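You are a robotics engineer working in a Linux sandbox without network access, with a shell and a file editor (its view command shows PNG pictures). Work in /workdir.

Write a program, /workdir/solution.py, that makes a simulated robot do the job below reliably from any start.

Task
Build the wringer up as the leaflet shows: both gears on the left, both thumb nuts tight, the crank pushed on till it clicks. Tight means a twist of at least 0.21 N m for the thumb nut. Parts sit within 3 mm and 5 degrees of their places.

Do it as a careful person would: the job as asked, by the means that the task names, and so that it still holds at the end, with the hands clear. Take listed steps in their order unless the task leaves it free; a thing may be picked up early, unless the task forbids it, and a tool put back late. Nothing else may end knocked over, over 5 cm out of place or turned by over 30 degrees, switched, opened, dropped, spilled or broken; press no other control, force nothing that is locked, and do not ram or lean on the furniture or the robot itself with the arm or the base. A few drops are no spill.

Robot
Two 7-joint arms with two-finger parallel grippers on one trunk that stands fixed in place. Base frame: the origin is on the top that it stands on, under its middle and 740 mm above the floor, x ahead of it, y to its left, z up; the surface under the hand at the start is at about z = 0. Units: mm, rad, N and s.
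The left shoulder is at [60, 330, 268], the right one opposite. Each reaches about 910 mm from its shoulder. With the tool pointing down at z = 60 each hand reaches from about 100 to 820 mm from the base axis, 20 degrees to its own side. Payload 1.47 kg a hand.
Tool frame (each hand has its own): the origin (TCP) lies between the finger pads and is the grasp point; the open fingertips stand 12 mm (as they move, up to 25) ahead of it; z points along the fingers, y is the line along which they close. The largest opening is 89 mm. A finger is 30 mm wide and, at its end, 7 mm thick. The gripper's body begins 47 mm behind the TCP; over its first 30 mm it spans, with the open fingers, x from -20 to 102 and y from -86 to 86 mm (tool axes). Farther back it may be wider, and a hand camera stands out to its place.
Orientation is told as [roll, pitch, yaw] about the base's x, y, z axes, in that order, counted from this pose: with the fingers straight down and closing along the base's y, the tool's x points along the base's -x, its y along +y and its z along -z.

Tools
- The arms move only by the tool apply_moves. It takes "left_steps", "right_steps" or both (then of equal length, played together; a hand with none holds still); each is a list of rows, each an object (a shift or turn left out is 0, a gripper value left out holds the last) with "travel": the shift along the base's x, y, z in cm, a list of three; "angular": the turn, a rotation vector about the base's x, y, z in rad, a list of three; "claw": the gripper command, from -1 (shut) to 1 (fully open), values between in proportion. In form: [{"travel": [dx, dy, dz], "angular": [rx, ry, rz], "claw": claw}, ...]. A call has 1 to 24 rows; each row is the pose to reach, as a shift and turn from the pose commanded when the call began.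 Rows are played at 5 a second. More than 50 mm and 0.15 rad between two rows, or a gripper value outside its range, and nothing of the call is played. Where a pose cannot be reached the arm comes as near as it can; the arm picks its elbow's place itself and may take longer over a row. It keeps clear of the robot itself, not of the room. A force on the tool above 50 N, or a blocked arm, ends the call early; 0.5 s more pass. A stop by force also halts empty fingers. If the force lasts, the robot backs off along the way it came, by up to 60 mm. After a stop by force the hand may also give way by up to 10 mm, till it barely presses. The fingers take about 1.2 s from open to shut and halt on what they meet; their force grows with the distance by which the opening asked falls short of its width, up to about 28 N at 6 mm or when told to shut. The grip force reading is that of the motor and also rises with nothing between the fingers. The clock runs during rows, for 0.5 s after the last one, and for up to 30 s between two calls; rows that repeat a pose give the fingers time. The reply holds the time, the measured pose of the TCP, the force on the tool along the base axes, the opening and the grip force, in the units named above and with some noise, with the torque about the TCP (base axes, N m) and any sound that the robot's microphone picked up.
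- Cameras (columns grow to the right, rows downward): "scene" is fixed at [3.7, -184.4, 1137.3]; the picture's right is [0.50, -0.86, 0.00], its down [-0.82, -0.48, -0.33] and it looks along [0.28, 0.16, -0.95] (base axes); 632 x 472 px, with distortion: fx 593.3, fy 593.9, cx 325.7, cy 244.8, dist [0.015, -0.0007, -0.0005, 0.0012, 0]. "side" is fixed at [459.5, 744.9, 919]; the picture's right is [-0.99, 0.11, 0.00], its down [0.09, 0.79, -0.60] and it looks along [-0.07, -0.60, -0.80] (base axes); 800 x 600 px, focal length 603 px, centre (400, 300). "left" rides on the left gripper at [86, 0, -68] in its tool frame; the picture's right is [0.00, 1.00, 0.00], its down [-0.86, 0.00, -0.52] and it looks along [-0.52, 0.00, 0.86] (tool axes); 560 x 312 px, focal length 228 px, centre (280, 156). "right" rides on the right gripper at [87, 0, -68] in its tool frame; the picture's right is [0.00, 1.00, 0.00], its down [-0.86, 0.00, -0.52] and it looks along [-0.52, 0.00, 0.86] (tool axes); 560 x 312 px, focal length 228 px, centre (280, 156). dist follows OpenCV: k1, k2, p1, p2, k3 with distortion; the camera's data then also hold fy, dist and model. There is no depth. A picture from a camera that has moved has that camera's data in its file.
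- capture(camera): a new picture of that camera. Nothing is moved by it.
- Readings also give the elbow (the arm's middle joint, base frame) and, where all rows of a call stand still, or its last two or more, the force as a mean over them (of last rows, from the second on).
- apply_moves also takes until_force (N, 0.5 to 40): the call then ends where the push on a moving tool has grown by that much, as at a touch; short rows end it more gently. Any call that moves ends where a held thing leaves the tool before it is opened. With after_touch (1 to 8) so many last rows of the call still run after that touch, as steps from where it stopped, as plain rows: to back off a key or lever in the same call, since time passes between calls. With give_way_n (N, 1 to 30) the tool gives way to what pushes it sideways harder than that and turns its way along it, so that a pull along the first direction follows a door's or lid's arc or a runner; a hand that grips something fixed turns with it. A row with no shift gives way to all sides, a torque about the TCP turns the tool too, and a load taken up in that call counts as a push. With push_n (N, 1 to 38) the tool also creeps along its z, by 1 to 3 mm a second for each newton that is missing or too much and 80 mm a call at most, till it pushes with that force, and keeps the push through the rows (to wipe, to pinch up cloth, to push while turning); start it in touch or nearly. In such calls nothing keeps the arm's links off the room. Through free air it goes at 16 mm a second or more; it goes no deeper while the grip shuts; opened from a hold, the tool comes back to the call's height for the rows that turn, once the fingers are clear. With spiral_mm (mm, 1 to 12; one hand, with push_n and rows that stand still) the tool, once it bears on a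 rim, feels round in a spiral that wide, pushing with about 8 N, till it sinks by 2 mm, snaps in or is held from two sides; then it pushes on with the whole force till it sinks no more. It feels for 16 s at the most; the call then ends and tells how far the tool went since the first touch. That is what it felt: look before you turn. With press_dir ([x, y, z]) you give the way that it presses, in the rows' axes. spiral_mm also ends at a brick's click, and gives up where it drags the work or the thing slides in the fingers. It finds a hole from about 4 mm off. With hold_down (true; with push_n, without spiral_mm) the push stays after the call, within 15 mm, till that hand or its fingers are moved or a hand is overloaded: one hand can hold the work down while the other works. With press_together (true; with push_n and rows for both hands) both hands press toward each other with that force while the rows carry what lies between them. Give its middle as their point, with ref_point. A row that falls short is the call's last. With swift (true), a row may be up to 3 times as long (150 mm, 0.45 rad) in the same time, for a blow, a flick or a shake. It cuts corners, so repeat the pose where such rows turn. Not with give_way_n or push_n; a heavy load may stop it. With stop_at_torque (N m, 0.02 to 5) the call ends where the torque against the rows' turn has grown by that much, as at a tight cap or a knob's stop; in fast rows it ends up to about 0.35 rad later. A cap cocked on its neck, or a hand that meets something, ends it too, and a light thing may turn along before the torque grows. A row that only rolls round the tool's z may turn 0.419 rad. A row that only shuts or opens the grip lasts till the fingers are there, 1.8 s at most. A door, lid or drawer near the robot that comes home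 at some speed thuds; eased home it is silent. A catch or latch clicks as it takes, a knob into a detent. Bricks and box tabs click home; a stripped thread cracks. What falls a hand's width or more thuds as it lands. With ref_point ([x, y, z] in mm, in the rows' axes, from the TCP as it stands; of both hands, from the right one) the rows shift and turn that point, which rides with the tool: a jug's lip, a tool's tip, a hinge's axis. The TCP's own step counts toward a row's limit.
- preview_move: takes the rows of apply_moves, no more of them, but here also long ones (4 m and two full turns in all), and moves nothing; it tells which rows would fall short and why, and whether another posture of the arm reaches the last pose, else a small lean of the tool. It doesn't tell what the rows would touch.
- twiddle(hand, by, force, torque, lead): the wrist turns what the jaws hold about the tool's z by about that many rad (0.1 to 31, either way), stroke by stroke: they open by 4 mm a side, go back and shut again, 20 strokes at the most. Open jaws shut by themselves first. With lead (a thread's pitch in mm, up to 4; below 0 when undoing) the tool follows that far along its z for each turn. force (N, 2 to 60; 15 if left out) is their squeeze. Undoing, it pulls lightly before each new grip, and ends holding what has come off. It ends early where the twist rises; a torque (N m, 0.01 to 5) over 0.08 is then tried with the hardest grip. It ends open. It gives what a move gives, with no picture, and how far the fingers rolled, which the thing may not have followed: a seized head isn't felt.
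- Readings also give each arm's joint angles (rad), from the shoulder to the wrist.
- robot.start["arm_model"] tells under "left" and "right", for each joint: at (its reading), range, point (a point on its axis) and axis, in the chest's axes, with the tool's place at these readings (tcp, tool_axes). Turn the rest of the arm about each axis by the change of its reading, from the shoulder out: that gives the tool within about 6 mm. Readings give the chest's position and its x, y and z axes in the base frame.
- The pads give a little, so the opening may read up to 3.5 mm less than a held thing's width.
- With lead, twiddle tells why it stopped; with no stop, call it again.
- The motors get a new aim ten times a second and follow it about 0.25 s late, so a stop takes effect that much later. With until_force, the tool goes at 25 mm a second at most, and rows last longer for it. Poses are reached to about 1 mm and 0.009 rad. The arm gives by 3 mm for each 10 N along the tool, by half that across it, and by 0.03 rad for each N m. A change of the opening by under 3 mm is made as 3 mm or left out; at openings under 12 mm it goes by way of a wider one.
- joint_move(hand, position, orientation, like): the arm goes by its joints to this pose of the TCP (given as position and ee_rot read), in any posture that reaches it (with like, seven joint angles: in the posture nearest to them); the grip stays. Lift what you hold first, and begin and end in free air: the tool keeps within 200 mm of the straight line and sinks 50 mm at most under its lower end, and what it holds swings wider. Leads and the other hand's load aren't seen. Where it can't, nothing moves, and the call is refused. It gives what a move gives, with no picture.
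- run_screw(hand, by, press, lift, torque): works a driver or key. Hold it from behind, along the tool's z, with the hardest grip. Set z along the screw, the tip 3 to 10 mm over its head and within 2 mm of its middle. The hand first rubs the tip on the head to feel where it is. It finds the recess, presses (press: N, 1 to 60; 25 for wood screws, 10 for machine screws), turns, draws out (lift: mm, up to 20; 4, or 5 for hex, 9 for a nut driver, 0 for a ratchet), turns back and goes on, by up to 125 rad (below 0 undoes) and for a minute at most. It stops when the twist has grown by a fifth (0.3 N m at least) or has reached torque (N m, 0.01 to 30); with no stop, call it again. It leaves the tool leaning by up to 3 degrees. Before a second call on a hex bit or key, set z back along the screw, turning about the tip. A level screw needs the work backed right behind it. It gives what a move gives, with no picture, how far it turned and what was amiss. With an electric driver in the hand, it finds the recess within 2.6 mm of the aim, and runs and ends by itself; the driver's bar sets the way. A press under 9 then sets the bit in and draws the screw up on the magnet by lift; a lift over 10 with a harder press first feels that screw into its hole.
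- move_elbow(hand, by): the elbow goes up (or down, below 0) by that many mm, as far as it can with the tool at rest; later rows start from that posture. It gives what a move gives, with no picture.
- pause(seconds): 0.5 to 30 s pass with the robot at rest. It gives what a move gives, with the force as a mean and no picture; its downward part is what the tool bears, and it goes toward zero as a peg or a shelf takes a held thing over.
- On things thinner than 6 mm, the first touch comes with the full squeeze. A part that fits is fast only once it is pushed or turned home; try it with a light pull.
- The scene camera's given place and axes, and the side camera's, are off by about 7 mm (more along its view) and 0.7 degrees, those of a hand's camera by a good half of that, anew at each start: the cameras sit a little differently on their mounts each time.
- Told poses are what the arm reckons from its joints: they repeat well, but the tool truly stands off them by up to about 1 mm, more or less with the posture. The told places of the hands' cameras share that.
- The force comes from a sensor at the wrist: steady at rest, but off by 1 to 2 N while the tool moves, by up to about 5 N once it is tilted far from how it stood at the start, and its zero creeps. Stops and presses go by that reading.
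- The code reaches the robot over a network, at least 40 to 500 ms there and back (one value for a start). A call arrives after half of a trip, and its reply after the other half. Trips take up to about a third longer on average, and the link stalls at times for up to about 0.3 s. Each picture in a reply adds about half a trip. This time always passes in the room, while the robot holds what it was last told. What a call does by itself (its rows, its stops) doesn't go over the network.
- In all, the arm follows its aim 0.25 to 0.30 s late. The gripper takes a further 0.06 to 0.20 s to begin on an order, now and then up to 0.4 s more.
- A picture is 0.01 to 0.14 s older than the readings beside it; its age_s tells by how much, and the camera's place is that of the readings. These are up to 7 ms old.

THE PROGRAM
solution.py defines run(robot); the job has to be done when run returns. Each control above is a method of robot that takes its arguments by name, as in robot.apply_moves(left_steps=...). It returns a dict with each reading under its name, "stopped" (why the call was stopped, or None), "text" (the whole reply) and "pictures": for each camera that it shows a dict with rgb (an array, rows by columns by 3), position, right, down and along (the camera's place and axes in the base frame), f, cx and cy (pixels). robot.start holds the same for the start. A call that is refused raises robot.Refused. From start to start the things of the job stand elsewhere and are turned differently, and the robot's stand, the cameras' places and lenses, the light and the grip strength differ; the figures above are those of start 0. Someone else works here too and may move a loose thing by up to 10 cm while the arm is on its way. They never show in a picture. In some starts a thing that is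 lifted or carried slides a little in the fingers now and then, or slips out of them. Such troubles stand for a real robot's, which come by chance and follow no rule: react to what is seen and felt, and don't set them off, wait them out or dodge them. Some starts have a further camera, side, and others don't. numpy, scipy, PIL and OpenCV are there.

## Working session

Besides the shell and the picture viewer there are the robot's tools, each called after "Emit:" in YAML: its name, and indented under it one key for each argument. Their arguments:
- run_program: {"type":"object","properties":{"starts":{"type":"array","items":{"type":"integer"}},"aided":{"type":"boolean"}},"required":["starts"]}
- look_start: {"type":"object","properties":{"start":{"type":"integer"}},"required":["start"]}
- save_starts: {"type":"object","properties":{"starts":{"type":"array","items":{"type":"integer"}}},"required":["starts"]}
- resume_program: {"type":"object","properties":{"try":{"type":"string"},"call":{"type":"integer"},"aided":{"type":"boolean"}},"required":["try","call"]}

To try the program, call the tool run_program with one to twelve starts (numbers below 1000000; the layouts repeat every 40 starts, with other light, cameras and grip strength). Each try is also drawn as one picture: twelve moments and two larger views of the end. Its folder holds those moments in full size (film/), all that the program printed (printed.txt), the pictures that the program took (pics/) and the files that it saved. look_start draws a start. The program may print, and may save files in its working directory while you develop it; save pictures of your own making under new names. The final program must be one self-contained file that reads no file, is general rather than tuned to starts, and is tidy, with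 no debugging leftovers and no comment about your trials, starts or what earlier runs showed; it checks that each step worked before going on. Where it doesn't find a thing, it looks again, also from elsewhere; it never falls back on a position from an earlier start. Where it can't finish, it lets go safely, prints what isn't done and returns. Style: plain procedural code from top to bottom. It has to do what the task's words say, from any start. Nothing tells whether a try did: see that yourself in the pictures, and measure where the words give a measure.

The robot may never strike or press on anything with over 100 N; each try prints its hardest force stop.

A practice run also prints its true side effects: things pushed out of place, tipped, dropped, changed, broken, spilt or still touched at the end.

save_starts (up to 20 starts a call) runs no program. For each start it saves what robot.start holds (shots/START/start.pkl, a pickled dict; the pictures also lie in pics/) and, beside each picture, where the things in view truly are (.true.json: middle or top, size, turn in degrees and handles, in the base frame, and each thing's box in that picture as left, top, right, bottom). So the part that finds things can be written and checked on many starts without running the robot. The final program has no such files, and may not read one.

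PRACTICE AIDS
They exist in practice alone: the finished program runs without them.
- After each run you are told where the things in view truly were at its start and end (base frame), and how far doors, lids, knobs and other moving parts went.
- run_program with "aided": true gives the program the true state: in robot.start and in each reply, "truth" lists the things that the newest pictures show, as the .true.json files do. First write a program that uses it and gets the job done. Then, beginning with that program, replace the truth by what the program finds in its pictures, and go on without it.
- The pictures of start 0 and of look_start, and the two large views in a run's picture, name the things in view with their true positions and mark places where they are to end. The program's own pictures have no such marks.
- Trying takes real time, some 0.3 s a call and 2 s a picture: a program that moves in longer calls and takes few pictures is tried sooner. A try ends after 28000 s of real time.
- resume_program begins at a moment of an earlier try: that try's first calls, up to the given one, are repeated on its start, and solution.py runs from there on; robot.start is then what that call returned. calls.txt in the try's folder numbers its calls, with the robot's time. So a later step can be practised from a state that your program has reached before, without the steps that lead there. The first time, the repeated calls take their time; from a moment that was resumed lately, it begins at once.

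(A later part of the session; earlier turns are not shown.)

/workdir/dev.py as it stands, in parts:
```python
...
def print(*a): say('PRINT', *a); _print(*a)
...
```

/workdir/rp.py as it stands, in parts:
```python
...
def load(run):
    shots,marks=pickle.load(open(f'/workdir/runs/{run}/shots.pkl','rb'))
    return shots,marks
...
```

```bash
cd /workdir; cat dev.py rp.py hist.py lg.sh ed.py build.sh; cat t_plan.py
```

```text
# ======== development only
import pickle, time, traceback, base64, zlib, io, sys
RESUME = None
_log = open('log.txt', 'w'); _shots = []; _n = [0]
np.set_printoptions(suppress=True, precision=1, linewidth=200)
def say(*a):
    _log.write(f"[{_n[0]} {world.reading['time']:.0f}] " + ' '.join(str(x) for x in a) + '\n'); _log.flush()
def rv(m): return np.r_[m[:3, 3], np.degrees(Rotation.from_matrix(m[:3, :3]).as_rotvec())]
class Spy:
    def __init__(s, r): s.r, s.start, s.Refused = r, r.start, r.Refused
    def __getattr__(s, name):
        def call(**k):
            try: r = getattr(s.r, name)(**k)
            except s.r.Refused as e:
                say('REFUSED', name, k.get('hand'), str(e)[:300])
                if name == 'joint_move':
                    h = k['hand']; g = pose(k['position'], Rotation.from_euler('xyz', k['orientation']).as_matrix() @ FINGERS_DOWN); tr, sp = difference(tool_of(h), g)
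                    say('   from', joints_of(h).round(2).tolist(), 'to', np.round(k['like'], 2).tolist(), 'other', joints_of(OTHER[h]).round(2).tolist(), rv(g))
                    try: say('   preview', s.r.preview_move(**{h + '_steps': [{'travel': (tr / 10).tolist(), 'angular': sp.tolist()}]})['text'][:600].replace('\n', ' / ')); _n[0] += 1
                    except s.r.Refused as e2: say('   preview refused', str(e2)[:200])
                raise
            _n[0] += 1
            if name == 'capture':
                h = k['camera']; _shots.append((_n[0], h, {**r['pictures'][h], 'rgb': cv2.imencode('.png', r['pictures'][h]['rgb'])[1]}, {a: b for a, b in world.reading.items() if a not in ('pictures', 'text')}, r.get('truth')))
            else:
                extra = [l for l in r['text'].split('\n') if not l.startswith(('time:', 'left_', 'right_', 'chest', 'left joints allow', 'right joints allow'))]
                if r['stopped'] or extra:
                    h = k.get('hand') or ('left' if 'left_steps' in k else 'right')
                    say('  ', name, h, r[h + '_position'], r[h + '_ft_force'], r[h + '_gripper_width'], '|', ' / '.join(extra)[:400] or r['stopped'])
            return r
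        return call
class _P(pickle.Pickler):
    def persistent_id(s, o):
        for i, k in enumerate(KINDS + [FRAME]):
            if o is k: return ('k', i)
            if o is k.shape: return ('s', i)
class _U(pickle.Unpickler):
    def persistent_load(s, p): k = (KINDS + [FRAME])[p[1]]; return k if p[0] == 'k' else k.shape
def _state():
    f = io.BytesIO(); _P(f).dump({k: v for k, v in vars(world).items() if k not in ('robot', 'reading')}); return zlib.compress(f.getvalue())
def _restore(b): vars(world).update(_U(io.BytesIO(zlib.decompress(b))).load())
_marks = []
def _err(p):
    c = [t for s in _shots[-2:] if s[0] >= _n[0] - 1 for t in s[4] or [] if t['name'].startswith(p.kind.name)]
    if not c: return ''
    m = middle(p); t = min(c, key=lambda t: np.linalg.norm(t['centre'] - m))
    return f"ERR {m - t['centre']} yaw {t['yaw']} tilt {t.get('tilt')}"
def _wrap(name, after, before=None):
    f = globals()[name]
    def g(*a, **k):
        t = time.process_time(); m = before(*a, **k) if before else None
        if name in ('measure_grip', 'inspect', 'pick_up', 'look_closely', 'find_again'): _marks.append((name, _n[0], _state()))
        r = f(*a, **k); x = after(r, m, *a, **k)
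        if x is not None: say(name, x, f'cpu {time.process_time() - t:.1f}')
        return r
    globals()[name] = g
def _step_start(step):
    say('=====', step.name); open(f'ck_{STEPS.index(step):02d}_{_n[0]}.bin', 'wb').write(_state())
_wrap('do_step', lambda r, m, s: 'ok', _step_start)
_wrap('identify', lambda r, m, v, p, k: f'{len(v)} views at {p[:2]}: {r.kind.name} {r.support:.2f} {middle(r)} up {r.pose[2, :3]}')
_wrap('calibrate', lambda r, m, v: f"{rv(world.frame.pose)} {rv(world.mounts['left'])} {rv(world.mounts['right'])}")
_wrap('pick_up', lambda r, m, p, plan: f'{p.kind.name} {plan.hand} sup {p.support:.2f} moved {(p.pose - m)[:3, 3]} width {p.width} cost {plan.cost:.1f} lean {np.degrees(np.arccos(-plan.path[0][2, 2])):.0f}', lambda p, plan: p.pose)
_wrap('put_down', lambda r, m, p, plan: f'{p.kind.name} at {plan.path[-1][:3, 3]}')
_wrap('measure_grip', lambda r, m, p, h: f'{len(h)} sup {p.support:.2f} change {rv(invert(m) @ p.grip)} at {rv(invert(world.frame.pose) @ p.pose)} {_err(p)}', lambda p, h: p.grip)
_wrap('post_watcher', lambda r, m, p, plan: f'{r} cam {(outlook(r[0]).camera[:3, 3] - middle(p)).round()}')
_wrap('inspect', lambda r, m, p, s, h: f'{r[0]} {r[1]} sup {p.support:.2f} {_err(p)}')
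_wrap('insert', lambda r, m, p, s, *a: f'at {rv(invert(world.frame.pose) @ tool_of(p.hand) @ p.grip)} F {world.reading[p.hand + "_ft_force"]}')
_wrap('plan_relay', lambda r, m, *a: r is not None)
_wrap('route', lambda r, m, *a: 'none' if r is None else None)
_wrap('find_again', lambda r, m, p: p.kind.name)
_print = print
def print(*a): say('PRINT', *a); _print(*a)
_run = run
def run(robot):
    global wake_up, map_table
    t = time.time(); world.reading = robot.start
    if RESUME:
        def wake_up(r):
            _restore(base64.b64decode(RESUME[2])); world.robot = r; _n[0] = RESUME[1]; del STEPS[:RESUME[0]]
            world.reading = r.pause(seconds=0.5); world.commanded = {h: tool_of(h) for h in HANDS}
            for p in world.parts: p.shape = p.kind.shape
            for a in world.arms.values(): a.limits[:, 4] = -WRIST_ROLL, WRIST_ROLL
            world.parking = {h: plan_parking(h) for h in HANDS}
        def map_table(): pass
    try: _run(Spy(robot))
    except BaseException: say(traceback.format_exc()); _print(traceback.format_exc()[-600:])
    say('END real', round(time.time() - t), 'cpu', round(time.process_time()))
    pickle.dump((_shots, _marks), open('shots.pkl', 'wb'))
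# offline replay of a dev run
from lib import *
import zlib,io,__main__
class _U(pickle.Unpickler):
    def persistent_load(s, p): k = (KINDS + [FRAME])[p[1]]; return k if p[0] == 'k' else k.shape
def rv(m): return np.r_[m[:3, 3], np.degrees(Rotation.from_matrix(m[:3, :3]).as_rotvec())]
def restore(b): vars(world).update(_U(io.BytesIO(zlib.decompress(b))).load())
def load(run):
    shots,marks=pickle.load(open(f'/workdir/runs/{run}/shots.pkl','rb'))
    return shots,marks
def pic(sh): return {**sh[2],'rgb':cv2.imdecode(sh[2]['rgb'],1)}
def view_of(sh):
    world.reading=sh[3]; v=make_view(sh[1],pic(sh)); v.rgb=pic(sh)['rgb']; v.truth=sh[4]; v.n=sh[0]; return v
def at(shots,marks,name,n):
    "restore the last mark of that name at or before call n; give the first group of views after it"
    m=[m for m in marks if m[0]==name and m[1]<=n][-1]; restore(m[2])
    g=[s for s in shots if s[0]>m[1]]; vs=[g[0]]+[s for s in g[1:2] if s[0]==g[0][0]+1]
    return [view_of(s) for s in vs]
def overlay(v,things,k=3,others=(),box=None,dots=True):
    im=cv2.resize(v.rgb[...,::-1],None,fx=k,fy=k,interpolation=cv2.INTER_CUBIC); allp=[]
    for i,t in enumerate(things):
        e=visible_edges(v,t,[o for o in (*things,*others) if o is not t])
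        if i==0: allp=e.pixels
        if dots:
          for p,c in zip(e.pixels,e.contour):
            cv2.circle(im,tuple(np.round((p+.5)*k*4-2).astype(int)),4,[(255,0,255) if c else (255,255,0),(0,255,255)][min(i,1)],-1,shift=2)
    if box and len(allp):
        c=(allp.min(0)+allp.max(0))/2*k; x0=int(np.clip(c[0]-box[0]/2,0,im.shape[1]-box[0])); y0=int(np.clip(c[1]-box[1]/2,0,im.shape[0]-box[1])); im=im[y0:y0+box[1],x0:x0+box[0]]
    elif box: im=cv2.resize(im,box)
    return im
def mosaic(ims,cols,name='v/a.png',k=1):
    ims=[cv2.resize(i,None,fx=k,fy=k,interpolation=cv2.INTER_AREA if k<1 else cv2.INTER_CUBIC) if k!=1 else i for i in ims]
    while len(ims)%cols: ims.append(0*ims[0])
    cv2.imwrite(name,np.vstack([np.hstack(ims[i:i+cols]) for i in range(0,len(ims),cols)]))
def held(): return next(p for p in world.load.values() if p)
def tr(v,name): return [(t['centre'],t['yaw'],t.get('tilt')) for t in v.truth or [] if t['name']==name]
from rp import *
for run in sys.argv[1:]:
    shots,marks=load(run); restore(marks[-1][2]); f=np.round(world.frame.pose[:3,3],-1); last={}; print(run)
    for sh in shots:
        for t in sh[4] or []:
            c=np.array(t['centre'])-f
            if abs(c[0])<6 and abs(c[1])<125 and 70<c[2]<152.5 and t['name'] in('pressure block','pressure spring','top roller','driven roller','bearing fork'):
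                key=t['name'].split()[0 if 'roller' in t['name'] else 1]+('L' if c[1]>50 else 'R' if c[1]<-50 else '')
                v=(*[int(x) for x in c],t.get('tilt') if 'roller' not in t['name'] else '')
                if last.get(key,[(0,None)])[-1][1]!=v: last.setdefault(key,[]).append((sh[0],v))
    for k,v in last.items(): print('  ',k,' '.join(f"{n}:{a[0]},{a[1]},{a[2]}/{a[3]}" for n,a in v))
#!/bin/bash
# lg.sh run [from-pattern] [width]
sed -n "/${2:-=====}/,\$p" /workdir/runs/$1/log.txt | sed -e 's/ cpu [0-9.]*$//' -e 's/  */ /g' -e 's/\[ /[/g' -e 's/: the force on the tool changed by as much as was asked.*/ GUARD/' -e 's/stopped in row \([0-9]*\) ([a-z]* hand)/row \1/' -e 's/measure_grip/mg/' -e 's/apply_moves/am/' | grep -v 'do_step ok' | cut -c1-${3:-200}
def sub(p,*pairs):
    p=p if '.' in p else next(__import__('glob').iglob(f'/workdir/src/{p}*.py')); s=open(p).read()
    for a,b in zip(pairs[::2],pairs[1::2]):
        assert s.count(a)==1,(p,s.count(a),a[:70]); s=s.replace(a,b)
    open(p,'w').write(s)
def cut(p,start,end,new):
    "replace from the text start up to (not including) the text end"
    p=p if '.' in p else next(__import__('glob').iglob(f'/workdir/src/{p}*.py')); s=open(p).read()
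    assert s.count(start)==1,(p,s.count(start),start); i=s.index(start); j=len(s) if end is None else s.index(end,i+1)
    open(p,'w').write(s[:i]+new+s[j:])
#!/bin/bash
# usage: build.sh [extra files...]  -> solution.py
cd /workdir; cat src/[0-9]*.py "$@" > solution.py; python3 -m py_compile solution.py && wc -l solution.py
from t_ortho import *
def scene(s):
    st=start(s); wake_up(Record(start=st)); th=truth(s)
    for f in glob.glob(f'runs/008_start{s}/data.pkl'): th=pickle.load(open(f,'rb'))[2]
    lf=next(t for t in th if t['name']=='leaflet'); dr=next(t for t in th if t['name']=='driven roller')
    x,y=round(dr['centre'][0]+90,-1),round(dr['centre'][1]-311,-1)
    world.frame=Record(shape=FRAME.shape,pose=shift(x,y)); world.leaflet=Record(shape=LEAFLET_STAND,pose=true_pose(lf))
    world.fixtures+=[world.frame,world.leaflet]; world.unknown=[Record(shape=solid([box(220,1200,y+q*WORK_SPAN,y+q*2000,0,270,DARK) for q in BOTH]),pose=np.eye(4))]
    c=map_cells(0); world.table=(c[...,0]<700)&(c[...,1]>y-490)
    world.parts=[new_part(k) for k in KINDS for _ in range(k.count)]
    for t in th:
        if t['name'] in NAMES:
            p=true_pose(t)
            if t['name']=='feed board' and t.get('tilt',0)>15: p=pose(t['centre'])@turn(Y,-t['tilt'])@shift(z=-4)
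            claim(new_part(NAMES[t['name']],p))
if __name__=='__main__':
  for s in map(int,sys.argv[1:]):
    try: scene(s)
    except StopIteration: continue
    out=[]; t0=time.time()
    for st in STEPS:
        spares=[p for p in world.parts if p.kind is st.kind and not p.fitted and p.sure]
        if not spares: out.append('?'); continue
        offers=[(h,hold,pl) for h in HANDS for hold in st.kind.grasps if (pl:=fittings(h,hold,st))]
        ch=[(*pr,p) for p in spares if (pr:=plan_transfer(p,p.pose,offers))]
        if ch: c,a,b,p=min(ch,key=lambda c:c[0]); out.append(f'{a.hand[0]}{c:.1f}')
        elif not offers: p=spares[0]; out.append(f'NOOFFER({st.name})')
        else:
            p=spares[0]; t1=time.time(); o=''
            for _ in range(3):
                pr=plan_relay(p,offers)
                if not pr: o+='FAIL('+st.name+')'; break
                o+=f'R{pr[0].hand[0]}[{pr[0].cost:.1f} {own_gap(*placed_balls(pr[0].hand,pr[0].track,pr[0].rows)).min():.0f} {pr[0].track[-1,3]:.1f}]{np.degrees(np.arccos(-pr[0].path[0][2,2])):.0f}/{np.degrees(np.arccos(-pr[1].path[0][2,2])):.0f}'; p.pose=pr[1].lie
                if p.kind is BOARD: p.pose=shift(*p.pose[:2,3])@turn(Z,heading_of(p.pose))
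                if plan_transfer(p,p.pose,offers): break
            out.append(o+f':{time.time()-t1:.0f}s')
        p.fitted=True; p.pose=world.frame.pose@st.seat
    print(s,world.frame.pose[:2,3],' '.join(out),round(time.time()-t0),flush=True)
```

```bash
cd /workdir; ls runs/013_start27 runs/013_start27/film | head -80; cat lib.py; ./lg.sh 013_start27 "===== crank" 220 | head -120
```

```text
runs/013_start27:
calls.txt
ck_00_155.bin
ck_01_196.bin
ck_02_228.bin
ck_03_261.bin
ck_04_297.bin
ck_05_332.bin
ck_05_338.bin
ck_05_342.bin
ck_05_346.bin
ck_06_376.bin
ck_06_390.bin
ck_07_435.bin
ck_07_533.bin
ck_08_567.bin
ck_08_576.bin
ck_08_601.bin
ck_08_626.bin
ck_08_651.bin
ck_08_665.bin
ck_09_715.bin
ck_10_748.bin
ck_11_783.bin
ck_12_816.bin
ck_13_846.bin
ck_14_908.bin
ck_14_922.bin
ck_14_963.bin
film
film.png
log.txt
pics
printed.txt
shots.pkl
solution.py

runs/013_start27/film:
00_0s.png
01_48s.png
02_129s.png
03_218s.png
04_342s.png
05_572s.png
06_878s.png
07_1081s.png
08_1351s.png
09_1666s.png
10_2257s.png
11_2721s.png
# loads the source modules into one namespace for offline work
import glob,pickle,json,sys,os,time
import numpy as np
np.set_printoptions(suppress=True,precision=2,linewidth=200)
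for _f in sorted(glob.glob('/workdir/src/[0-9]*.py')): exec(compile(open(_f).read(),_f,'exec'))
NAMES={k.name:k for k in KINDS}; NAMES['crank handle']=CRANK
def truth(s):
    th={}
    for f in glob.glob(f'/workdir/shots/{s}/pics/*.true.json'):
        for t in json.load(open(f))['things']: th[(t['name'],tuple(t['centre']))]=t
    return list(th.values())
def start(s): return pickle.load(open(f'/workdir/shots/{s}/start.pkl','rb'))
def true_pose(t):
    n=t['name']; c=np.array(t['centre']); a=t['yaw']
    if n=='leaflet': return pose([*c[:2],0])@turn(Z,a+90)@shift(-96.5)
    k=NAMES[n]
    if k in(DRIVEN,TOP): return pose(c)@turn(Z,a+180)@shift(0,4.5 if k is DRIVEN else -4)
    if k is CRANK: return pose(c)@turn(Z,a)@shift(-35,35)@turn(Y,-90)
    return pose([*c[:2],t['foot_top_z'][0]])@turn(Z,a+90)
[908 2345] ===== crank
[908 2345] plan_relay True
[919 2368] pick_up crank left sup 0.70 moved [0.2 -0.7 0.5] width 24.0 cost 0.6 lean 20
[922 2375] joint_move left [393.6, 288.4, 114.7] [-0.3, 1.0, 0.3] 0.0 | heard: thud / stopped (left hand): the held thing left the tool; the commanded pose is now the measured one
[922 2377] PRINT crank: the crank left the left hand
[922 2377] ===== crank
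[929 2389] identify 1 views at [465. 272.8]: crank 0.81 [480. 256.5 11.9] up [-1. 0. -0.]
[932 2396] identify 2 views at [465. 272.8]: crank 0.82 [479.7 255.9 11.9] up [-1. 0. 0.]
[932 2396] find_again crank
[932 2396] plan_relay True
[942 2414] pick_up crank left sup 0.64 moved [-0.1 -0.4 0. ] width 23.6 cost 0.3 lean 0
[946 2424] am left [432.0, 234.4, 27.0] [-0.8, 0.6, 0.2] 23.6 | row 6 GUARD
[953 2437] identify 1 views at [421. 195.2]: crank 0.88 [421.1 195.7 11.8] up [-1. -0. 0.]
[953 2437] put_down crank at [431.2 234.5 26.9]
[953 2437] plan_relay True
[963 2457] am left [410.0, 257.3, 89.1] [0.0, -1.2, -0.4] 0.0 | row 4: the held thing left the tool; the commanded pose is now the measured one
[963 2458] PRINT crank: the crank left the left hand
[963 2458] ===== crank
[972 2473] identify 1 views at [437.5 185.3]: crank 0.85 [419. 201.7 11.9] up [-1. 0. -0.]
[977 2486] identify 2 views at [437.5 185.3]: crank 0.85 [419.3 202.1 11.8] up [-1. 0. -0.]
[977 2486] find_again crank
[977 2486] plan_relay True
[989 2512] pick_up crank left sup 0.65 moved [1.6 -0.1 -0. ] width 23.6 cost 0.1 lean 0
[992 2518] am left [431.0, 234.3, 27.6] [-0.8, 0.2, 0.5] 23.6 | row 6 GUARD
[999 2531] identify 1 views at [419.9 195.1]: crank 0.92 [419.6 196. 11.8] up [-1. -0. 0.]
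[999 2531] put_down crank at [431.2 234.5 27.3]
[999 2531] plan_relay True
[1010 2553] pick_up crank left sup 0.86 moved [0.4 -0.6 -0.6] width 24.0 cost 6.8 lean 65
[1013 2562] am left [370.7, 300.4, 63.8] [-0.4, 0.4, 0.7] 24.0 | row 6 GUARD
[1020 2575] identify 1 views at [385.3 265. ]: crank 0.75 [385. 266.5 34.9] up [0. -1. -0.]
[1025 2587] identify 2 views at [385.3 265. ]: crank 0.63 [384.4 266.9 35. ] up [0. -1. -0.]
[1028 2596] identify 3 views at [385.3 265. ]: crank 0.70 [384.4 267.1 34.9] up [0. -1. -0.]
[1028 2596] put_down crank at [370.3 300.8 64.2]
[1039 2619] pick_up crank right sup 0.71 moved [-0.9 0.1 -0.5] width 23.6 cost 1.8 lean 20
[1039 2619] REFUSED joint_move right it found no way there; nothing moved
[1039 2619] from [0.9, 0.77, -0.01, 1.29, 0.42, 1.09, 1.47] to [0.93, 0.45, 0.15, 1.68, -0.15, -0.58, 0.02] other [1.27, -0.16, -1.87, 1.5, -0.01, 1.9, 0.71] [408.5 333.1 476.4 -85.2 -57.4 -89.2]
[1039 2619] preview every row is in reach
[1046 2643] post_watcher ['left', 'right'] cam [166. -352. 169.]
[1049 2644] mg 2 sup 0.73 change [-0.8 -2.3 1.6 2. -0.1 -0.3] at [-0.5 -196.1 89.4 2. 0.2 -0.4] ERR [-1.4 -0.7 -0.3] yaw 106.0 tilt 93
[1054 2651] mg 2 sup 0.63 change [0.2 -1.3 1.8 1.7 -1. -1.3] at [-0.6 -151.1 90.1 1.7 -1.3 -1.2] ERR [-1. -0.9 0.7] yaw 109.0 tilt 91
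[1058 2655] mg 2 sup 0.60 change [0.1 -0.2 0.4 0.2 -0.2 -0.3] at [0.1 -151.1 88.5 0.2 -0.2 -0.2] ERR [-0.4 -1.8 0.9] yaw -169.0 tilt 90
[1060 2658] am right [291.3, -69.1, 93.7] [1.4, 1.1, -1.3] 23.6 | row 4 GUARD
[1064 2662] mg 2 sup 0.60 change [-0. 0.2 0.9 2.4 -0.1 -0.4] at [-0.3 -149.5 89.2 2.6 -0.3 -0.2] ERR [-0.8 -1.7 1.2] yaw 128.0 tilt 92
[1068 2666] mg 2 sup 0.62 change [0.1 -0.1 0.1 0.3 -0.1 -0.2] at [0.1 -150.4 88.2 0.1 0. -0.4] ERR [-0.6 -1.1 1.7] yaw -160.0 tilt 89
[1070 2669] am right [292.0, -70.3, 93.2] [1.5, 1.3, -1.5] 23.6 | row 4 GUARD
[1074 2672] mg 2 sup 0.60 change [-0.2 -0.4 0.7 3.3 -0.1 0.2] at [0.1 -150.6 88.2 3.3 0. 0.1] ERR [-0.3 -1.3 1.7] yaw 122.0 tilt 93
[1078 2677] mg 2 sup 0.63 change [0.2 -0. 0.3 0.2 -0. -0.2] at [-0.2 -150.5 88.7 0.1 -0.1 -0.1] ERR [-0.6 -1.3 2.2] yaw -171.0 tilt 90
[1081 2682] insert at [-0.4 -131.5 89.9 0.1 -0.2 -0.1] F [2.6, 0.7, -0.2]
[1085 2683] am right [291.4, -55.5, 96.3] [0.7, -2.0, 0.2] 23.6 | row 5 GUARD
[1088 2687] PRINT 8 [1.9 -155.8 95.9] [0.9, -2.0, 0.0]
[1089 2687] am right [291.4, -53.1, 96.6] [1.2, 0.9, -0.8] 23.6 | heard: snap / row 6 GUARD
[1092 2691] PRINT 16 [1.9 -153.5 96.1] [3.0, 2.6, -0.7]
[1093 2691] am right [291.9, -53.1, 96.6] [1.2, 0.3, -0.5] 23.6 | row 6 GUARD
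[1096 2695] PRINT 25 [2.2 -153.5 96.1] [3.3, 2.8, -0.4]
[1097 2695] am right [291.6, -51.0, 96.3] [2.5, 0.4, -1.1] 23.6 | row 10 GUARD
[1100 2700] PRINT 38 [2. -151.3 95.8] [2.7, -0.9, -0.8]
[1106 2706] inspect [1.2 -0.1 -0.7] [-1.4 0.1 -2.4] sup 0.68 ERR [-0.8 0.3 -0.3] yaw -180.0 tilt 90
[1110 2721] END real 2818
```

View /workdir/start0/pics/000_scene.png

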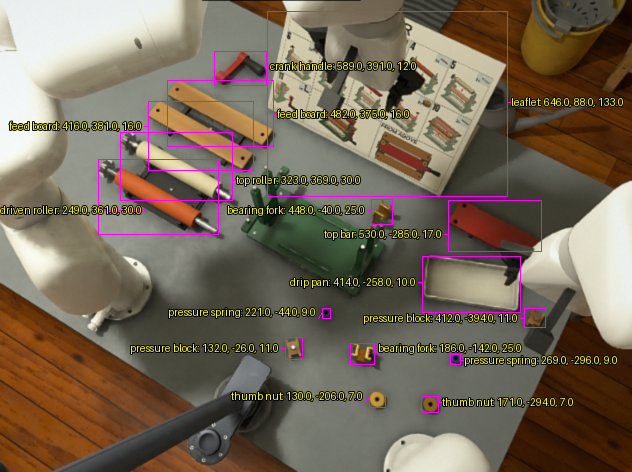

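View /workdir/runs/013_start27/film.png

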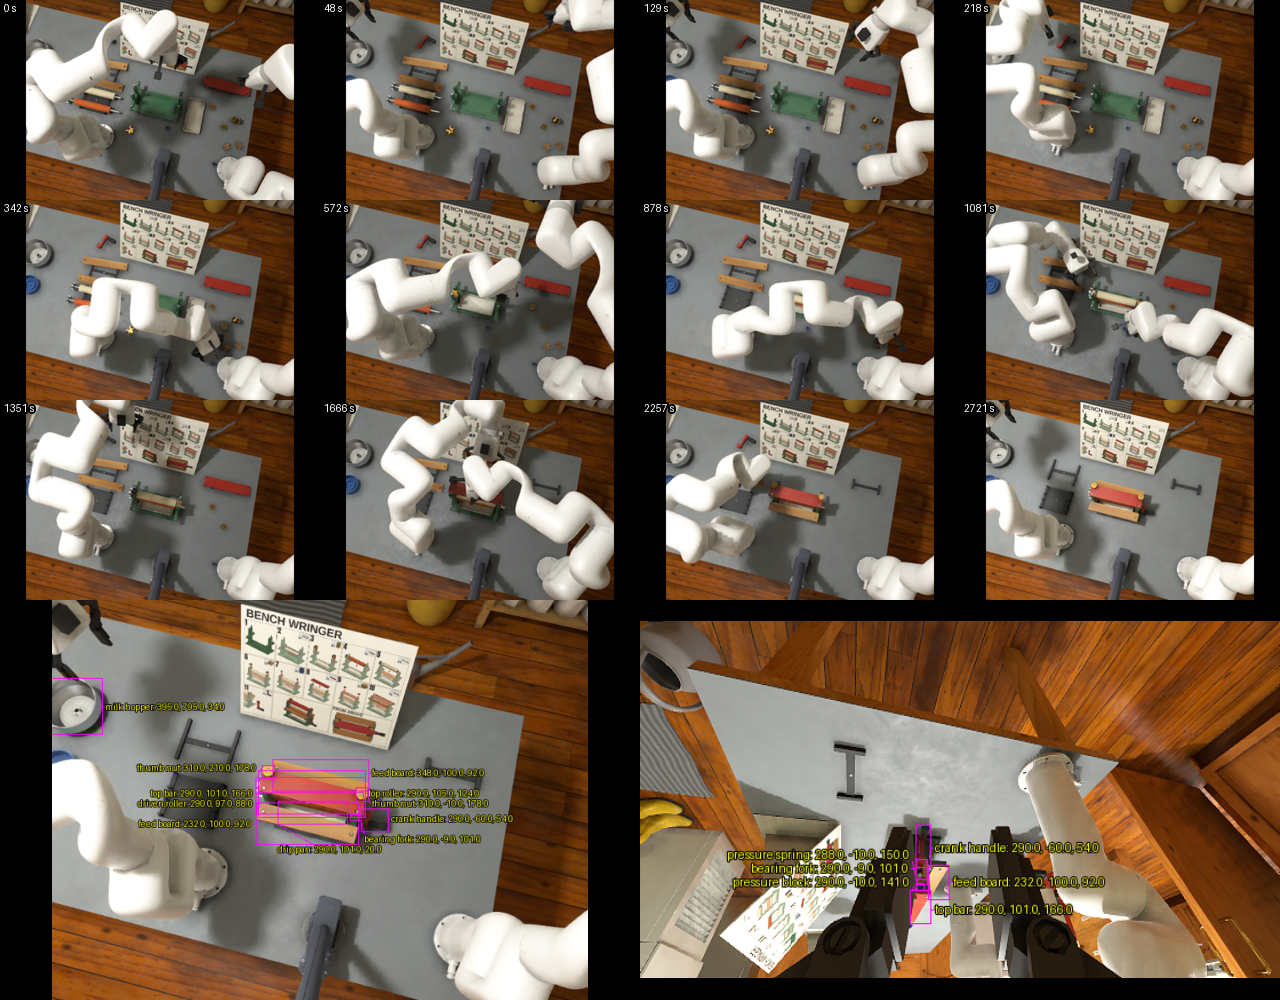

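```bash
cd /workdir; cat runs/013_start27/printed.txt | tail -30; python3 hist.py 013_start27 013_start0 013_start8 013_start10; grep -n "" runs/013_start27/calls.txt | sed -n '1075,1100p' | cut -c1-300
```

```text
left pressure block: no clear way for the left arm
left pressure block: no clear way for the left arm
left pressure block: no clear way for the left arm
right pressure block: the pressure block was not caught
left spring: the left spring did not go in
right spring: the fingers met something on their way to the pressure spring
right spring: the fingers met something on their way to the pressure spring
right spring: the fingers met something on their way to the pressure spring
right spring: the fingers met something on their way to the pressure spring
right spring: the fingers met something on their way to the pressure spring
far feed board: the feed board can't be taken where it lies
crank: the crank left the left hand
crank: the crank left the left hand
8 [   1.9 -155.8   95.9] [0.9, -2.0, 0.0]
16 [   1.9 -153.5   96.1] [3.0, 2.6, -0.7]
25 [   2.2 -153.5   96.1] [3.3, 2.8, -0.4]
38 [   2.  -151.3   95.8] [2.7, -0.9, -0.8]
013_start27
   forkL 227:0,110,101/0 1063:0,111,101/0 1095:-1,111,101/0 1099:-1,110,101/0
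   forkR 260:0,-110,101/0 1063:0,-109,101/0 1087:1,-109,101/0 1091:0,-109,101/0
   driven 283:-1,-2,140/ 287:0,-5,140/ 296:-1,-5,88/ 331:0,-5,88/ 1063:0,-2,88/ 1099:0,-3,88/
   top 318:-1,6,141/ 319:-1,6,140/ 322:0,4,140/ 331:1,4,124/ 471:0,4,124/ 533:1,4,124/ 566:0,4,124/ 1063:0,6,124/ 1099:0,5,124/
   blockL 375:-1,110,141/3 471:0,110,141/4 477:0,110,141/1 484:0,111,141/2 491:0,111,141/6 505:0,110,141/4 512:0,110,141/3 533:-1,110,141/6 566:-1,110,141/0 1063:-1,111,141/1 1091:-1,111,141/0 1095:0,111,141/5 1096:0,110,141/5
   blockR 434:0,-110,141/4 471:0,-110,141/5 533:0,-110,141/6 699:0,-110,141/4 705:0,-109,141/3 714:0,-109,141/5 1073:0,-109,141/6 1083:0,-109,141/3 1087:0,-109,141/6 1095:0,-110,141/6 1099:0,-110,141/5 1105:0,-110,141/3
   springL 566:-1,111,150/0 1063:-1,111,150/1 1091:-1,111,151/0 1095:1,111,150/5 1099:1,110,150/5
   springR 714:-2,-109,150/5 1073:-2,-109,150/6 1083:-2,-109,150/3 1087:-2,-109,150/6 1099:-2,-110,150/5 1105:-2,-110,150/3
013_start0
   forkL 193:0,111,101/0
   forkR 223:1,-110,101/0 256:0,-110,101/0
   driven 247:0,-6,140/ 256:-1,-4,88/
   top 279:-1,5,140/ 288:0,4,124/ 337:1,4,124/
   blockL 337:-1,110,141/6 411:-1,110,141/5 449:-1,110,140/5 479:-1,110,140/6
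   blockR 376:0,-110,141/3 411:0,-110,141/4 418:0,-110,141/5
   springL 449:-2,110,150/5 479:-2,110,150/6
   springR 479:-2,-109,150/5
013_start8
   forkL 228:0,110,101/0 326:0,109,101/0
   forkR 259:0,-110,101/0 326:0,-111,101/0
   driven 283:0,-4,140/ 292:-1,-4,88/ 326:0,-5,88/
   top 317:0,5,139/ 326:1,4,124/
   blockL 368:0,110,141/2 432:0,110,141/5
   blockR 399:0,-110,141/0 461:0,-110,141/1
   springL 432:-1,111,150/5
   springR 461:-1,-110,151/1
013_start10
   forkL 204:0,110,101/0 271:0,111,101/0
   forkR 237:0,-110,101/0
   driven 262:-1,-6,140/ 271:0,-4,88/
   top 293:0,2,140/ 302:0,3,124/
   blockL 341:0,110,141/5
   blockR 372:0,-110,141/1 405:0,-110,141/2
   springL 405:-1,111,150/5
1075:1075 2675.4 s apply_moves
1076:1076 2676.6 s pause
1077:1077 2676.8 s capture
1078:1078 2677.2 s capture
1079:1079 2679.6 s apply_moves
1080:1080 2680.6 s apply_moves
1081:1081 2682.2 s apply_moves
1082:1082 2683.4 s pause
1083:1083 2683.6 s capture
1084:1084 2684.0 s capture
1085:1085 2686.0 s apply_moves
1086:1086 2687.2 s pause
1087:1087 2687.4 s capture
1088:1088 2687.8 s capture
1089:1089 2689.9 s apply_moves
1090:1090 2691.1 s pause
1091:1091 2691.3 s capture
1092:1092 2691.6 s capture
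1093:1093 2693.7 s apply_moves
1094:1094 2694.9 s pause
1095:1095 2695.1 s capture
1096:1096 2695.5 s capture
1097:1097 2698.3 s apply_moves
1098:1098 2699.6 s pause
1099:1099 2699.8 s capture
1100:1100 2700.2 s capture
```

```bash
cd /workdir; cat x6.py; ls runs/014_start27; cat runs/014_start27/printed.txt | head -30; grep -h -A2 "REFUSED" runs/013_*/log.txt | grep preview | sed 's/^[^p]*//' | cut -c1-420 | sort | uniq -c | sort -rn | head -20
```

```text
import os, pickle, time
def run(robot):
    wake_up(robot); s = int(os.getcwd().split('start')[-1]); rng = np.random.default_rng(s)
    world.frame = Record(shape=FRAME.shape, pose=shift(290, 100))
    world.fixtures += [world.frame, Record(shape=LEAFLET_STAND, pose=shift(505, 157))]
    for h in HANDS: park(h)
    hand = 'left' if s in (9, 13, 20) else 'right'; out = []; t0 = time.time()
    while time.time() - t0 < 500:
        if hand == 'left':
            b = rng.uniform(-50, 110); r = rng.uniform(190, 230); lean = rng.uniform(0, 55) * (rng.random() < .7); ld = b + rng.uniform(-70, 70); z = rng.uniform(70, 90)
        else:
            b = rng.uniform(-100, 100); r = rng.uniform(200, 300); lean = rng.uniform(0, 70) * (rng.random() < .8); ld = b + rng.uniform(-70, 70); z = rng.choice([65, 70, 100, 150])
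        out_dir = turn(Z, b)[:3, 0]
        tool = pose([60, -330, z] + r * out_dir) @ turn(turn(Z, ld)[:3, 1], lean) @ turn(Z, rng.uniform(0, 360)) @ pose(rotation=FINGERS_DOWN)
        w = rng.choice([30, 40, 89]) if rng.random() < .5 else opening_of(hand)
        plan = posture(hand, [shift(z=25) @ tool, tool], hand_balls(w), obstacles(), 10)
        if not plan: continue
        try:
            if abs(w - opening_of(hand)) > 3: set_opening(hand, w)
            go(plan)
            glide(hand, pose(-170 * out_dir) @ tool, 12)
        except Setback as e:
            continue
        rd = world.reading
        out.append((hand, joints_of('left'), joints_of('right'), opening_of(hand), tool_of(hand), [l for l in rd['text'].split('\n') if 'reach' in l or 'stopped' in l]))
        try: glide(hand, pose(60 * out_dir + 30 * Z) @ tool_of(hand), 25)
        except Setback: pass
    pickle.dump(out, open('bound.pkl', 'wb'))
bound.pkl
calls.txt
film
film.png
pics
printed.txt
solution.py
     13 preview every row is in reach
      3 preview left hand would fall short: row 1 (row 1: the arm would meet the robot's body; short by 3.0 mm and 0.0 rad; no clear posture reaches the last pose from here; it does with the tool turned by [-0.262, -0.052, 0.0] rad about the base axes)
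      2 preview left hand would fall short: row 1 (row 1: the arm would meet the other arm; short by 32.0 mm and 0.175 rad; no clear posture reaches the last pose from here; it does with the tool turned by [-0.262, 0.0, 0.07] rad about the base axes)
      1 preview right hand would fall short: row 1 (row 1: the arm would meet the other arm; short by 9.0 mm and 0.035 rad; no clear posture reaches the last pose from here; it does with the tool turned by [0.262, -0.035, -0.017] rad about the base axes)
      1 preview right hand would fall short: row 1 (row 1: the arm would meet the other arm; short by 6.0 mm and 0.017 rad; no clear posture reaches the last pose from here; it does with the tool turned by [0.192, 0.175, 0.07] rad about the base axes)
      1 preview right hand would fall short: row 1 (row 1: the arm would meet the other arm; short by 13.0 mm and 0.035 rad; no clear posture reaches the last pose from here; it does with the tool turned by [0.192, 0.175, 0.07] rad about the base axes)
      1 preview left hand would fall short: row 1 (row 1: the arm would meet the robot's body; short by 7.0 mm and 0.017 rad; no clear posture reaches the last pose from here; it does with the tool turned by [-0.192, 0.14, -0.122] rad about the base axes)
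      1 preview left hand would fall short: row 1 (row 1: the arm would meet the robot's body; short by 5.0 mm and 0.017 rad; no clear posture reaches the last pose from here; it does with the tool turned by [-0.227, 0.122, 0.0] rad about the base axes)
      1 preview left hand would fall short: row 1 (row 1: the arm would meet the robot's body; short by 5.0 mm and 0.017 rad; no clear posture reaches the last pose from here; it does with the tool turned by [-0.192, 0.14, -0.122] rad about the base axes)
      1 preview left hand would fall short: row 1 (row 1: the arm would meet the robot's body; short by 5.0 mm and 0.0 rad; no clear posture reaches the last pose from here; it does with the tool turned by [0.0, 0.192, -0.175] rad about the base axes)
      1 preview left hand would fall short: row 1 (row 1: the arm would meet the robot's body; short by 5.0 mm and 0.0 rad; no clear posture reaches the last pose from here; it does with the tool turned by [-0.227, 0.14, 0.0] rad about the base axes)
      1 preview left hand would fall short: row 1 (row 1: the arm would meet the robot's body; short by 4.0 mm and 0.017 rad; no clear posture reaches the last pose from here; it does with the tool turned by [-0.262, -0.052, 0.0] rad about the base axes)
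      1 preview left hand would fall short: row 1 (row 1: the arm would meet the robot's body; short by 4.0 mm and 0.017 rad; no clear posture reaches the last pose from here; it does with the tool turned by [-0.227, 0.14, 0.0] rad about the base axes)
      1 preview left hand would fall short: row 1 (row 1: the arm would meet the robot's body; short by 31.0 mm and 0.017 rad; no clear posture reaches the last pose from here)
      1 preview left hand would fall short: row 1 (row 1: the arm would meet the robot's body; short by 30.0 mm and 0.035 rad; no clear posture reaches the last pose from here)
      1 preview left hand would fall short: row 1 (row 1: the arm would meet the robot's body; short by 3.0 mm and 0.017 rad; no clear posture reaches the last pose from here; it does with the tool turned by [-0.192, 0.175, -0.07] rad about the base axes)
      1 preview left hand would fall short: row 1 (row 1: the arm would meet the robot's body; short by 256.0 mm and 1.484 rad; no clear posture reaches the last pose from here; it does with the tool turned by [-0.227, 0.14, 0.0] rad about the base axes)
      1 preview left hand would fall short: row 1 (row 1: the arm would meet the robot's body; short by 25.0 mm and 0.279 rad; no clear posture reaches the last pose from here)
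      1 preview left hand would fall short: row 1 (row 1: the arm would meet the robot's body; short by 25.0 mm and 0.087 rad; no clear posture reaches the last pose from here; it does with the tool turned by [-0.384, 0.0, 0.349] rad about the base axes)
      1 preview left hand would fall short: row 1 (row 1: the arm would meet the robot's body; short by 22.0 mm and 0.227 rad; no clear posture reaches the last pose from here; it does with the tool turned by [-0.192, 0.14, -0.122] rad about the base axes)
```

```bash
cd /workdir; ./lg.sh 013_start27 "===== right spring" 260 | head -70; grep -c REFUSED runs/013_*/log.txt
```

```text
[567 1210] ===== right spring
[568 1221] route none
[568 1221] route none
[575 1241] am left [77.9, -232.1, 102.9] [0.2, 0.3, -0.3] 32.8 | left hand out of reach, approached as far as the arm can: row 3 (row 3: the arm would meet the robot's body; short by 12.0 mm and 0.0 rad)
[575 1243] PRINT right spring: the fingers met something on their way to the pressure spring
[576 1244] ===== right spring
[581 1262] REFUSED joint_move left it found no way there; nothing moved
[581 1262] from [0.98, 0.29, 0.12, 2.04, 0.3, 0.98, -2.01] to [1.0, 0.73, 0.3, 1.53, 0.52, 1.2, -2.16] other [1.28, -0.17, -1.86, 1.5, -0.01, 1.9, 0.72] [123.4 -247.4 93.9 0.3 -138.7 0.7]
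[581 1262] preview left hand would fall short: row 1 (row 1: the arm would meet the robot's body; short by 21.0 mm and 0.052 rad; no clear posture reaches the last pose from here; it does with the tool turned by [-0.384, 0.0, 0.349] rad about the base axes)
[583 1264] REFUSED joint_move left it found no way there; nothing moved
[583 1264] from [0.91, 0.46, 0.09, 1.88, 0.51, 1.04, -2.26] to [1.0, 0.73, 0.3, 1.53, 0.52, 1.2, -2.16] other [1.28, -0.17, -1.86, 1.5, -0.01, 1.9, 0.72] [123.4 -247.4 93.9 0.3 -138.7 0.7]
[583 1264] preview left hand would fall short: row 1 (row 1: the arm would meet the robot's body; short by 21.0 mm and 0.035 rad; no clear posture reaches the last pose from here; it does with the tool turned by [-0.384, 0.0, 0.349] rad about the base axes)
[587 1268] identify 1 views at [70. -247.2]: pressure spring 0.79 [69.5 -247.9 8.9] up [-0. -0. 1.]
[593 1286] identify 2 views at [70. -247.2]: pressure spring 0.87 [69.2 -247.6 8.9] up [-0. -0. 1.]
[593 1286] find_again pressure spring
[600 1310] am left [77.4, -231.9, 100.9] [-0.2, 0.0, -0.1] 33.6 | left hand out of reach, approached as far as the arm can: row 3 (row 3: the arm would meet the robot's body; short by 9.0 mm and 0.0 rad)
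[600 1313] PRINT right spring: the fingers met something on their way to the pressure spring
[601 1314] ===== right spring
[607 1334] REFUSED joint_move left it found no way there; nothing moved
[607 1334] from [0.82, 0.22, -0.05, 1.92, 0.17, 0.81, -1.04] to [0.79, 0.79, 0.58, 1.54, 0.31, 1.14, -2.03] other [1.29, -0.16, -1.88, 1.5, -0.0, 1.9, 0.7] [123.4 -247.4 93.9 0.3 -138.7 0.7]
[607 1334] preview left hand would fall short: row 1 (row 1: the arm would meet the robot's body; short by 18.0 mm and 0.07 rad; no clear posture reaches the last pose from here; it does with the tool turned by [-0.401, 0.0, 0.349] rad about the base axes)
[609 1337] REFUSED joint_move left it found no way there; nothing moved
[609 1337] from [0.74, 0.46, 0.35, 1.8, 0.19, 0.73, -1.46] to [0.79, 0.79, 0.58, 1.54, 0.31, 1.14, -2.03] other [1.29, -0.16, -1.88, 1.5, -0.0, 1.9, 0.7] [123.4 -247.4 93.9 0.3 -138.7 0.7]
[609 1337] preview left hand would fall short: row 1 (row 1: the arm would meet the robot's body; short by 19.0 mm and 0.087 rad; no clear posture reaches the last pose from here; it does with the tool turned by [-0.401, 0.0, 0.349] rad about the base axes)
[613 1342] identify 1 views at [70. -247.2]: pressure spring 0.86 [69. -248. 8.9] up [-0. -0. 1.]
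[618 1358] identify 2 views at [70. -247.2]: pressure spring 0.92 [68.9 -247.8 8.9] up [-0. -0. 1.]
[618 1358] find_again pressure spring
[625 1386] am left [78.2, -232.4, 103.0] [0.0, 0.0, -0.2] 32.4 | left hand out of reach, approached as far as the arm can: row 3 (row 3: the arm would meet the robot's body; short by 10.0 mm and 0.0 rad)
[625 1388] PRINT right spring: the fingers met something on their way to the pressure spring
[626 1390] ===== right spring
[631 1410] REFUSED joint_move left it found no way there; nothing moved
[631 1410] from [0.77, 0.37, 0.31, 1.63, -0.0, 0.44, -1.23] to [0.57, 0.94, 0.91, 1.55, 0.0, 1.11, -1.84] other [1.28, -0.16, -1.87, 1.5, -0.01, 1.9, 0.7] [123.4 -247.4 93.9 0.3 -138.7 0.7]
[631 1410] preview left hand would fall short: row 1 (row 1: the arm would meet the robot's body; short by 22.0 mm and 0.07 rad; no clear posture reaches the last pose from here; it does with the tool turned by [-0.384, 0.0, 0.349] rad about the base axes)
[633 1413] REFUSED joint_move left it found no way there; nothing moved
[633 1413] from [0.66, 0.66, 0.65, 1.6, 0.01, 0.64, -1.74] to [0.57, 0.94, 0.91, 1.55, 0.0, 1.11, -1.84] other [1.28, -0.15, -1.87, 1.5, -0.01, 1.9, 0.7] [123.4 -247.4 93.9 0.3 -138.7 0.7]
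[633 1413] preview left hand would fall short: row 1 (row 1: the arm would meet the robot's body; short by 25.0 mm and 0.087 rad; no clear posture reaches the last pose from here; it does with the tool turned by [-0.384, 0.0, 0.349] rad about the base axes)
[638 1418] identify 1 views at [70. -247.2]: pressure spring 0.86 [69.4 -248.1 8.9] up [-0. -0. 1.]
[643 1434] identify 2 views at [70. -247.2]: pressure spring 0.93 [69.2 -247.8 8.9] up [-0. 0. 1.]
[643 1434] find_again pressure spring
[650 1458] am left [78.3, -232.0, 101.0] [-0.1, 0.2, -0.3] 32.8 | left hand out of reach, approached as far as the arm can: row 3 (row 3: the arm would meet the robot's body; short by 9.0 mm and 0.0 rad)
[650 1460] PRINT right spring: the fingers met something on their way to the pressure spring
[651 1462] ===== right spring
[658 1484] identify 1 views at [70. -247.2]: pressure spring 0.93 [69.1 -248.1 8.9] up [-0. -0. 1.]
[658 1484] find_again pressure spring
[664 1508] am left [77.9, -232.2, 101.7] [-0.2, 0.2, -0.4] 33.2 | left hand out of reach, approached as far as the arm can: row 3 (row 3: the arm would meet the robot's body; short by 10.0 mm and 0.0 rad)
[664 1510] PRINT right spring: the fingers met something on their way to the pressure spring
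[665 1511] ===== right spring
[673 1535] identify 1 views at [70. -247.2]: pressure spring 0.93 [69.5 -247.7 9. ] up [-0. -0. 1.]
[673 1535] find_again pressure spring
[684 1568] pick_up pressure spring left sup 0.94 moved [-0.4 0.7 0. ] width 16.4 cost 1.5 lean 20
[686 1582] post_watcher ['right', 'left'] cam [321. 136. 246.]
[689 1583] mg 2 sup 0.75 change [0.5 -0.4 0.4 -0.7 -0.3 -0.2] at [-0. -110.6 211.8 -0.8 -0.4 -0.3] ERR [-0.4 -0.6 -0. ] yaw -148.0 tilt 0
[694 1590] mg 2 sup 0.78 change [0.2 -0.1 -0.3 -0.6 -1.6 -0.2] at [-0.2 -109.9 164.1 -0.5 -1.4 0. ] ERR [-0.8 -0.8 0.3] yaw -147.0 tilt 1
[696 1593] am left [282.0, -10.2, 185.5] [-1.3, 0.1, -0.8] 16.4 | row 5 GUARD
[700 1597] mg 2 sup 0.73 change [0.1 -0.3 0. -0.6 -0.1 -0.2] at [-0.6 -110.5 164.1 -0.7 0. -0.2] ERR [0. -0.4 0.2] yaw -148.0 tilt 2
[702 1600] am left [280.8, -10.6, 185.3] [-0.9, 0.0, -0.7] 16.4 | row 5 GUARD
[706 1604] mg 2 sup 0.70 change [0.2 -0.2 -0.1 -0.7 0.1 -0.2] at [-0.8 -109.8 164.1 -0.4 -0.1 0.1] ERR [-0.1 -0.7 0.3] yaw -148.0 tilt 2
[709 1610] insert at [-2.5 -110.1 141.2 -0.1 -0.1 0.1] F [0.1, -0.1, -0.2]
[715 1615] inspect [-1.2 0.7 0.4] [0. -2.6 -0. ] sup 0.74 ERR [-0.5 -0.3 1.6] yaw -155.0 tilt 5
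[715 1615] ===== top bar
[726 1636] pick_up top bar right sup 0.99 moved [-0.5 -0.1 -0.2] width 56.0 cost 0.2 lean 1
[732 1666] post_watcher ['left', 'right'] cam [25. 334. 221.]
[735 1668] mg 2 sup 0.89 change [0.2 -0.6 0.1 -0. -0.1 -0. ] at [0.9 -0.9 211.7 -0.2 -0.2 0.1] ERR [-0.3 0. 1. ] yaw -90.0 tilt 0
[740 1673] mg 2 sup 0.87 change [-0.4 -0.2 -0.1 -0. 0.2 0. ] at [-0.8 0.6 188.2 0.2 0.1 -0.4] ERR [0. -0.4 0.5] yaw -90.0 tilt 0
[742 1678] insert at [0.4 0.2 161.2 -0. 0.1 0.2] F [-0.9, -0.6, 2.8]
[748 1684] inspect [0.1 0.6 1.1] [-0. 0. 0.] sup 0.95 ERR [-0.1 -0.4 0.5] yaw -90.0 tilt 0
[748 1684] ===== left thumb nut
[760 1709] pick_up thumb nut left sup 0.72 moved [0. -0.5 -0. ] width 28.0 cost 0.1 lean 0
[764 1723] post_watcher ['right', 'left'] cam [-42. 179. 234.]
[767 1724] mg 2 sup 0.91 change [-0.8 -0.7 0.1 -0.1 2. -0. ] at [20.9 110.3 213.5 -2.6 0.6 149.7] ERR [0.6 0.3 0.5] yaw 27.0 tilt 0
runs/013_start0/log.txt:8
runs/013_start10/log.txt:10
runs/013_start27/log.txt:25
runs/013_start34/log.txt:2
runs/013_start38/log.txt:2
runs/013_start8/log.txt:0
```

```bash
cd /workdir; cat > t_bound.py <<'E'
from lib import *
D=[d for f in glob.glob('runs/014_*/bound.pkl') for d in pickle.load(open(f,'rb'))]
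print(len(D))
import collections
print(collections.Counter(re for d in D for re in [ (d[0], ' '.join(d[5])[-90:].split(':')[-1].split(';')[0]) ]))
G=[d for d in D if d[5] and 'meet' in d[5][0]]
T=np.array([d[4] for d in G]); W=np.array([d[3] for d in G])
print(np.histogram(T[:,2,3],[0,60,68,80,95,120,200]))
from scipy.optimize import least_squares
def pts(p,T,W):
    o=np.zeros(len(W))
    P=[np.stack([o,W/2*p[0]+p[1],o+p[2]],1),np.stack([o,-W/2*p[0]-p[1],o+p[2]],1),np.stack([o+p[3],o,o+p[4]],1),np.stack([o,o+p[5],o+p[6]],1),np.stack([o,o-p[5],o+p[6]],1),np.stack([o+p[7],o,o+p[8]],1)]
    return np.stack([np.einsum('nij,nj->ni',T[:,:3,:3],q)+T[:,:3,3] for q in P],1)
def gap(p,T,W):
    P=pts(p,T,W); dz=P[...,2]-np.clip(P[...,2],p[13],p[14])
    d=np.sqrt((P[...,0]-60)**2+(P[...,1]+330)**2+dz**2)
    return d-np.array([p[9],p[9],p[10],p[11],p[11],p[12]])
p0=np.array([.5,0,0,95,-73,55,-59,-16,-118,105,82,83,115,60,250.])
r=least_squares(lambda p:np.r_[gap(p,T,W).min(1),(p-p0)*np.r_[5,np.ones(12)*.1,.02,.02]],p0,loss='soft_l1',f_scale=3)
print(r.x); g=gap(r.x,T,W); print(np.percentile(g.min(1),[0,2,10,50,90,98,100]),np.bincount(g.argmin(1)))
for k in range(6):
    m=g.argmin(1)==k; print(k,np.percentile(g.min(1)[m],[0,10,50,90,100]))
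E
python3 t_bound.py
```

```text
536
Counter({('left', " the arm would meet the robot's body"): 181, ('right', " the arm would meet the robot's body"): 167, ('left', ' the arm would meet the other arm'): 92, ('right', ' joint 2, 4 at its end (1 is at the shoulder)'): 44, ('right', ''): 43, ('right', ' joint 4 at its end (1 is at the shoulder)'): 6, ('right', ' joint 4, 7 at its end (1 is at the shoulder)'): 2, ('right', ' joint 2, 4, 7 at its end (1 is at the shoulder)'): 1})
(array([  0,   6,  60, 199, 122,  53]), array([  0,  60,  68,  80,  95, 120, 200]))
[  0.53   9.6   -4.94  93.77 -80.4   64.23 -86.75 -27.61 -86.49 101.2   84.34  79.52  98.61  71.2  277.36]
[-19.18 -11.61  -7.13  -0.06  10.37  15.91  38.98] [117 117  88  40  31  47]
0 [-12.9   -6.55   0.68  11.76  19.94]
1 [-19.18  -8.2   -0.89  11.    21.68]
2 [-8.87 -4.41  0.02  5.2  38.98]
3 [-13.4   -7.78   0.75  11.61  15.6 ]
4 [-8.2  -7.44 -0.51 11.76 16.25]
5 [-4.71 -3.16 -0.19  3.41 10.95]
```

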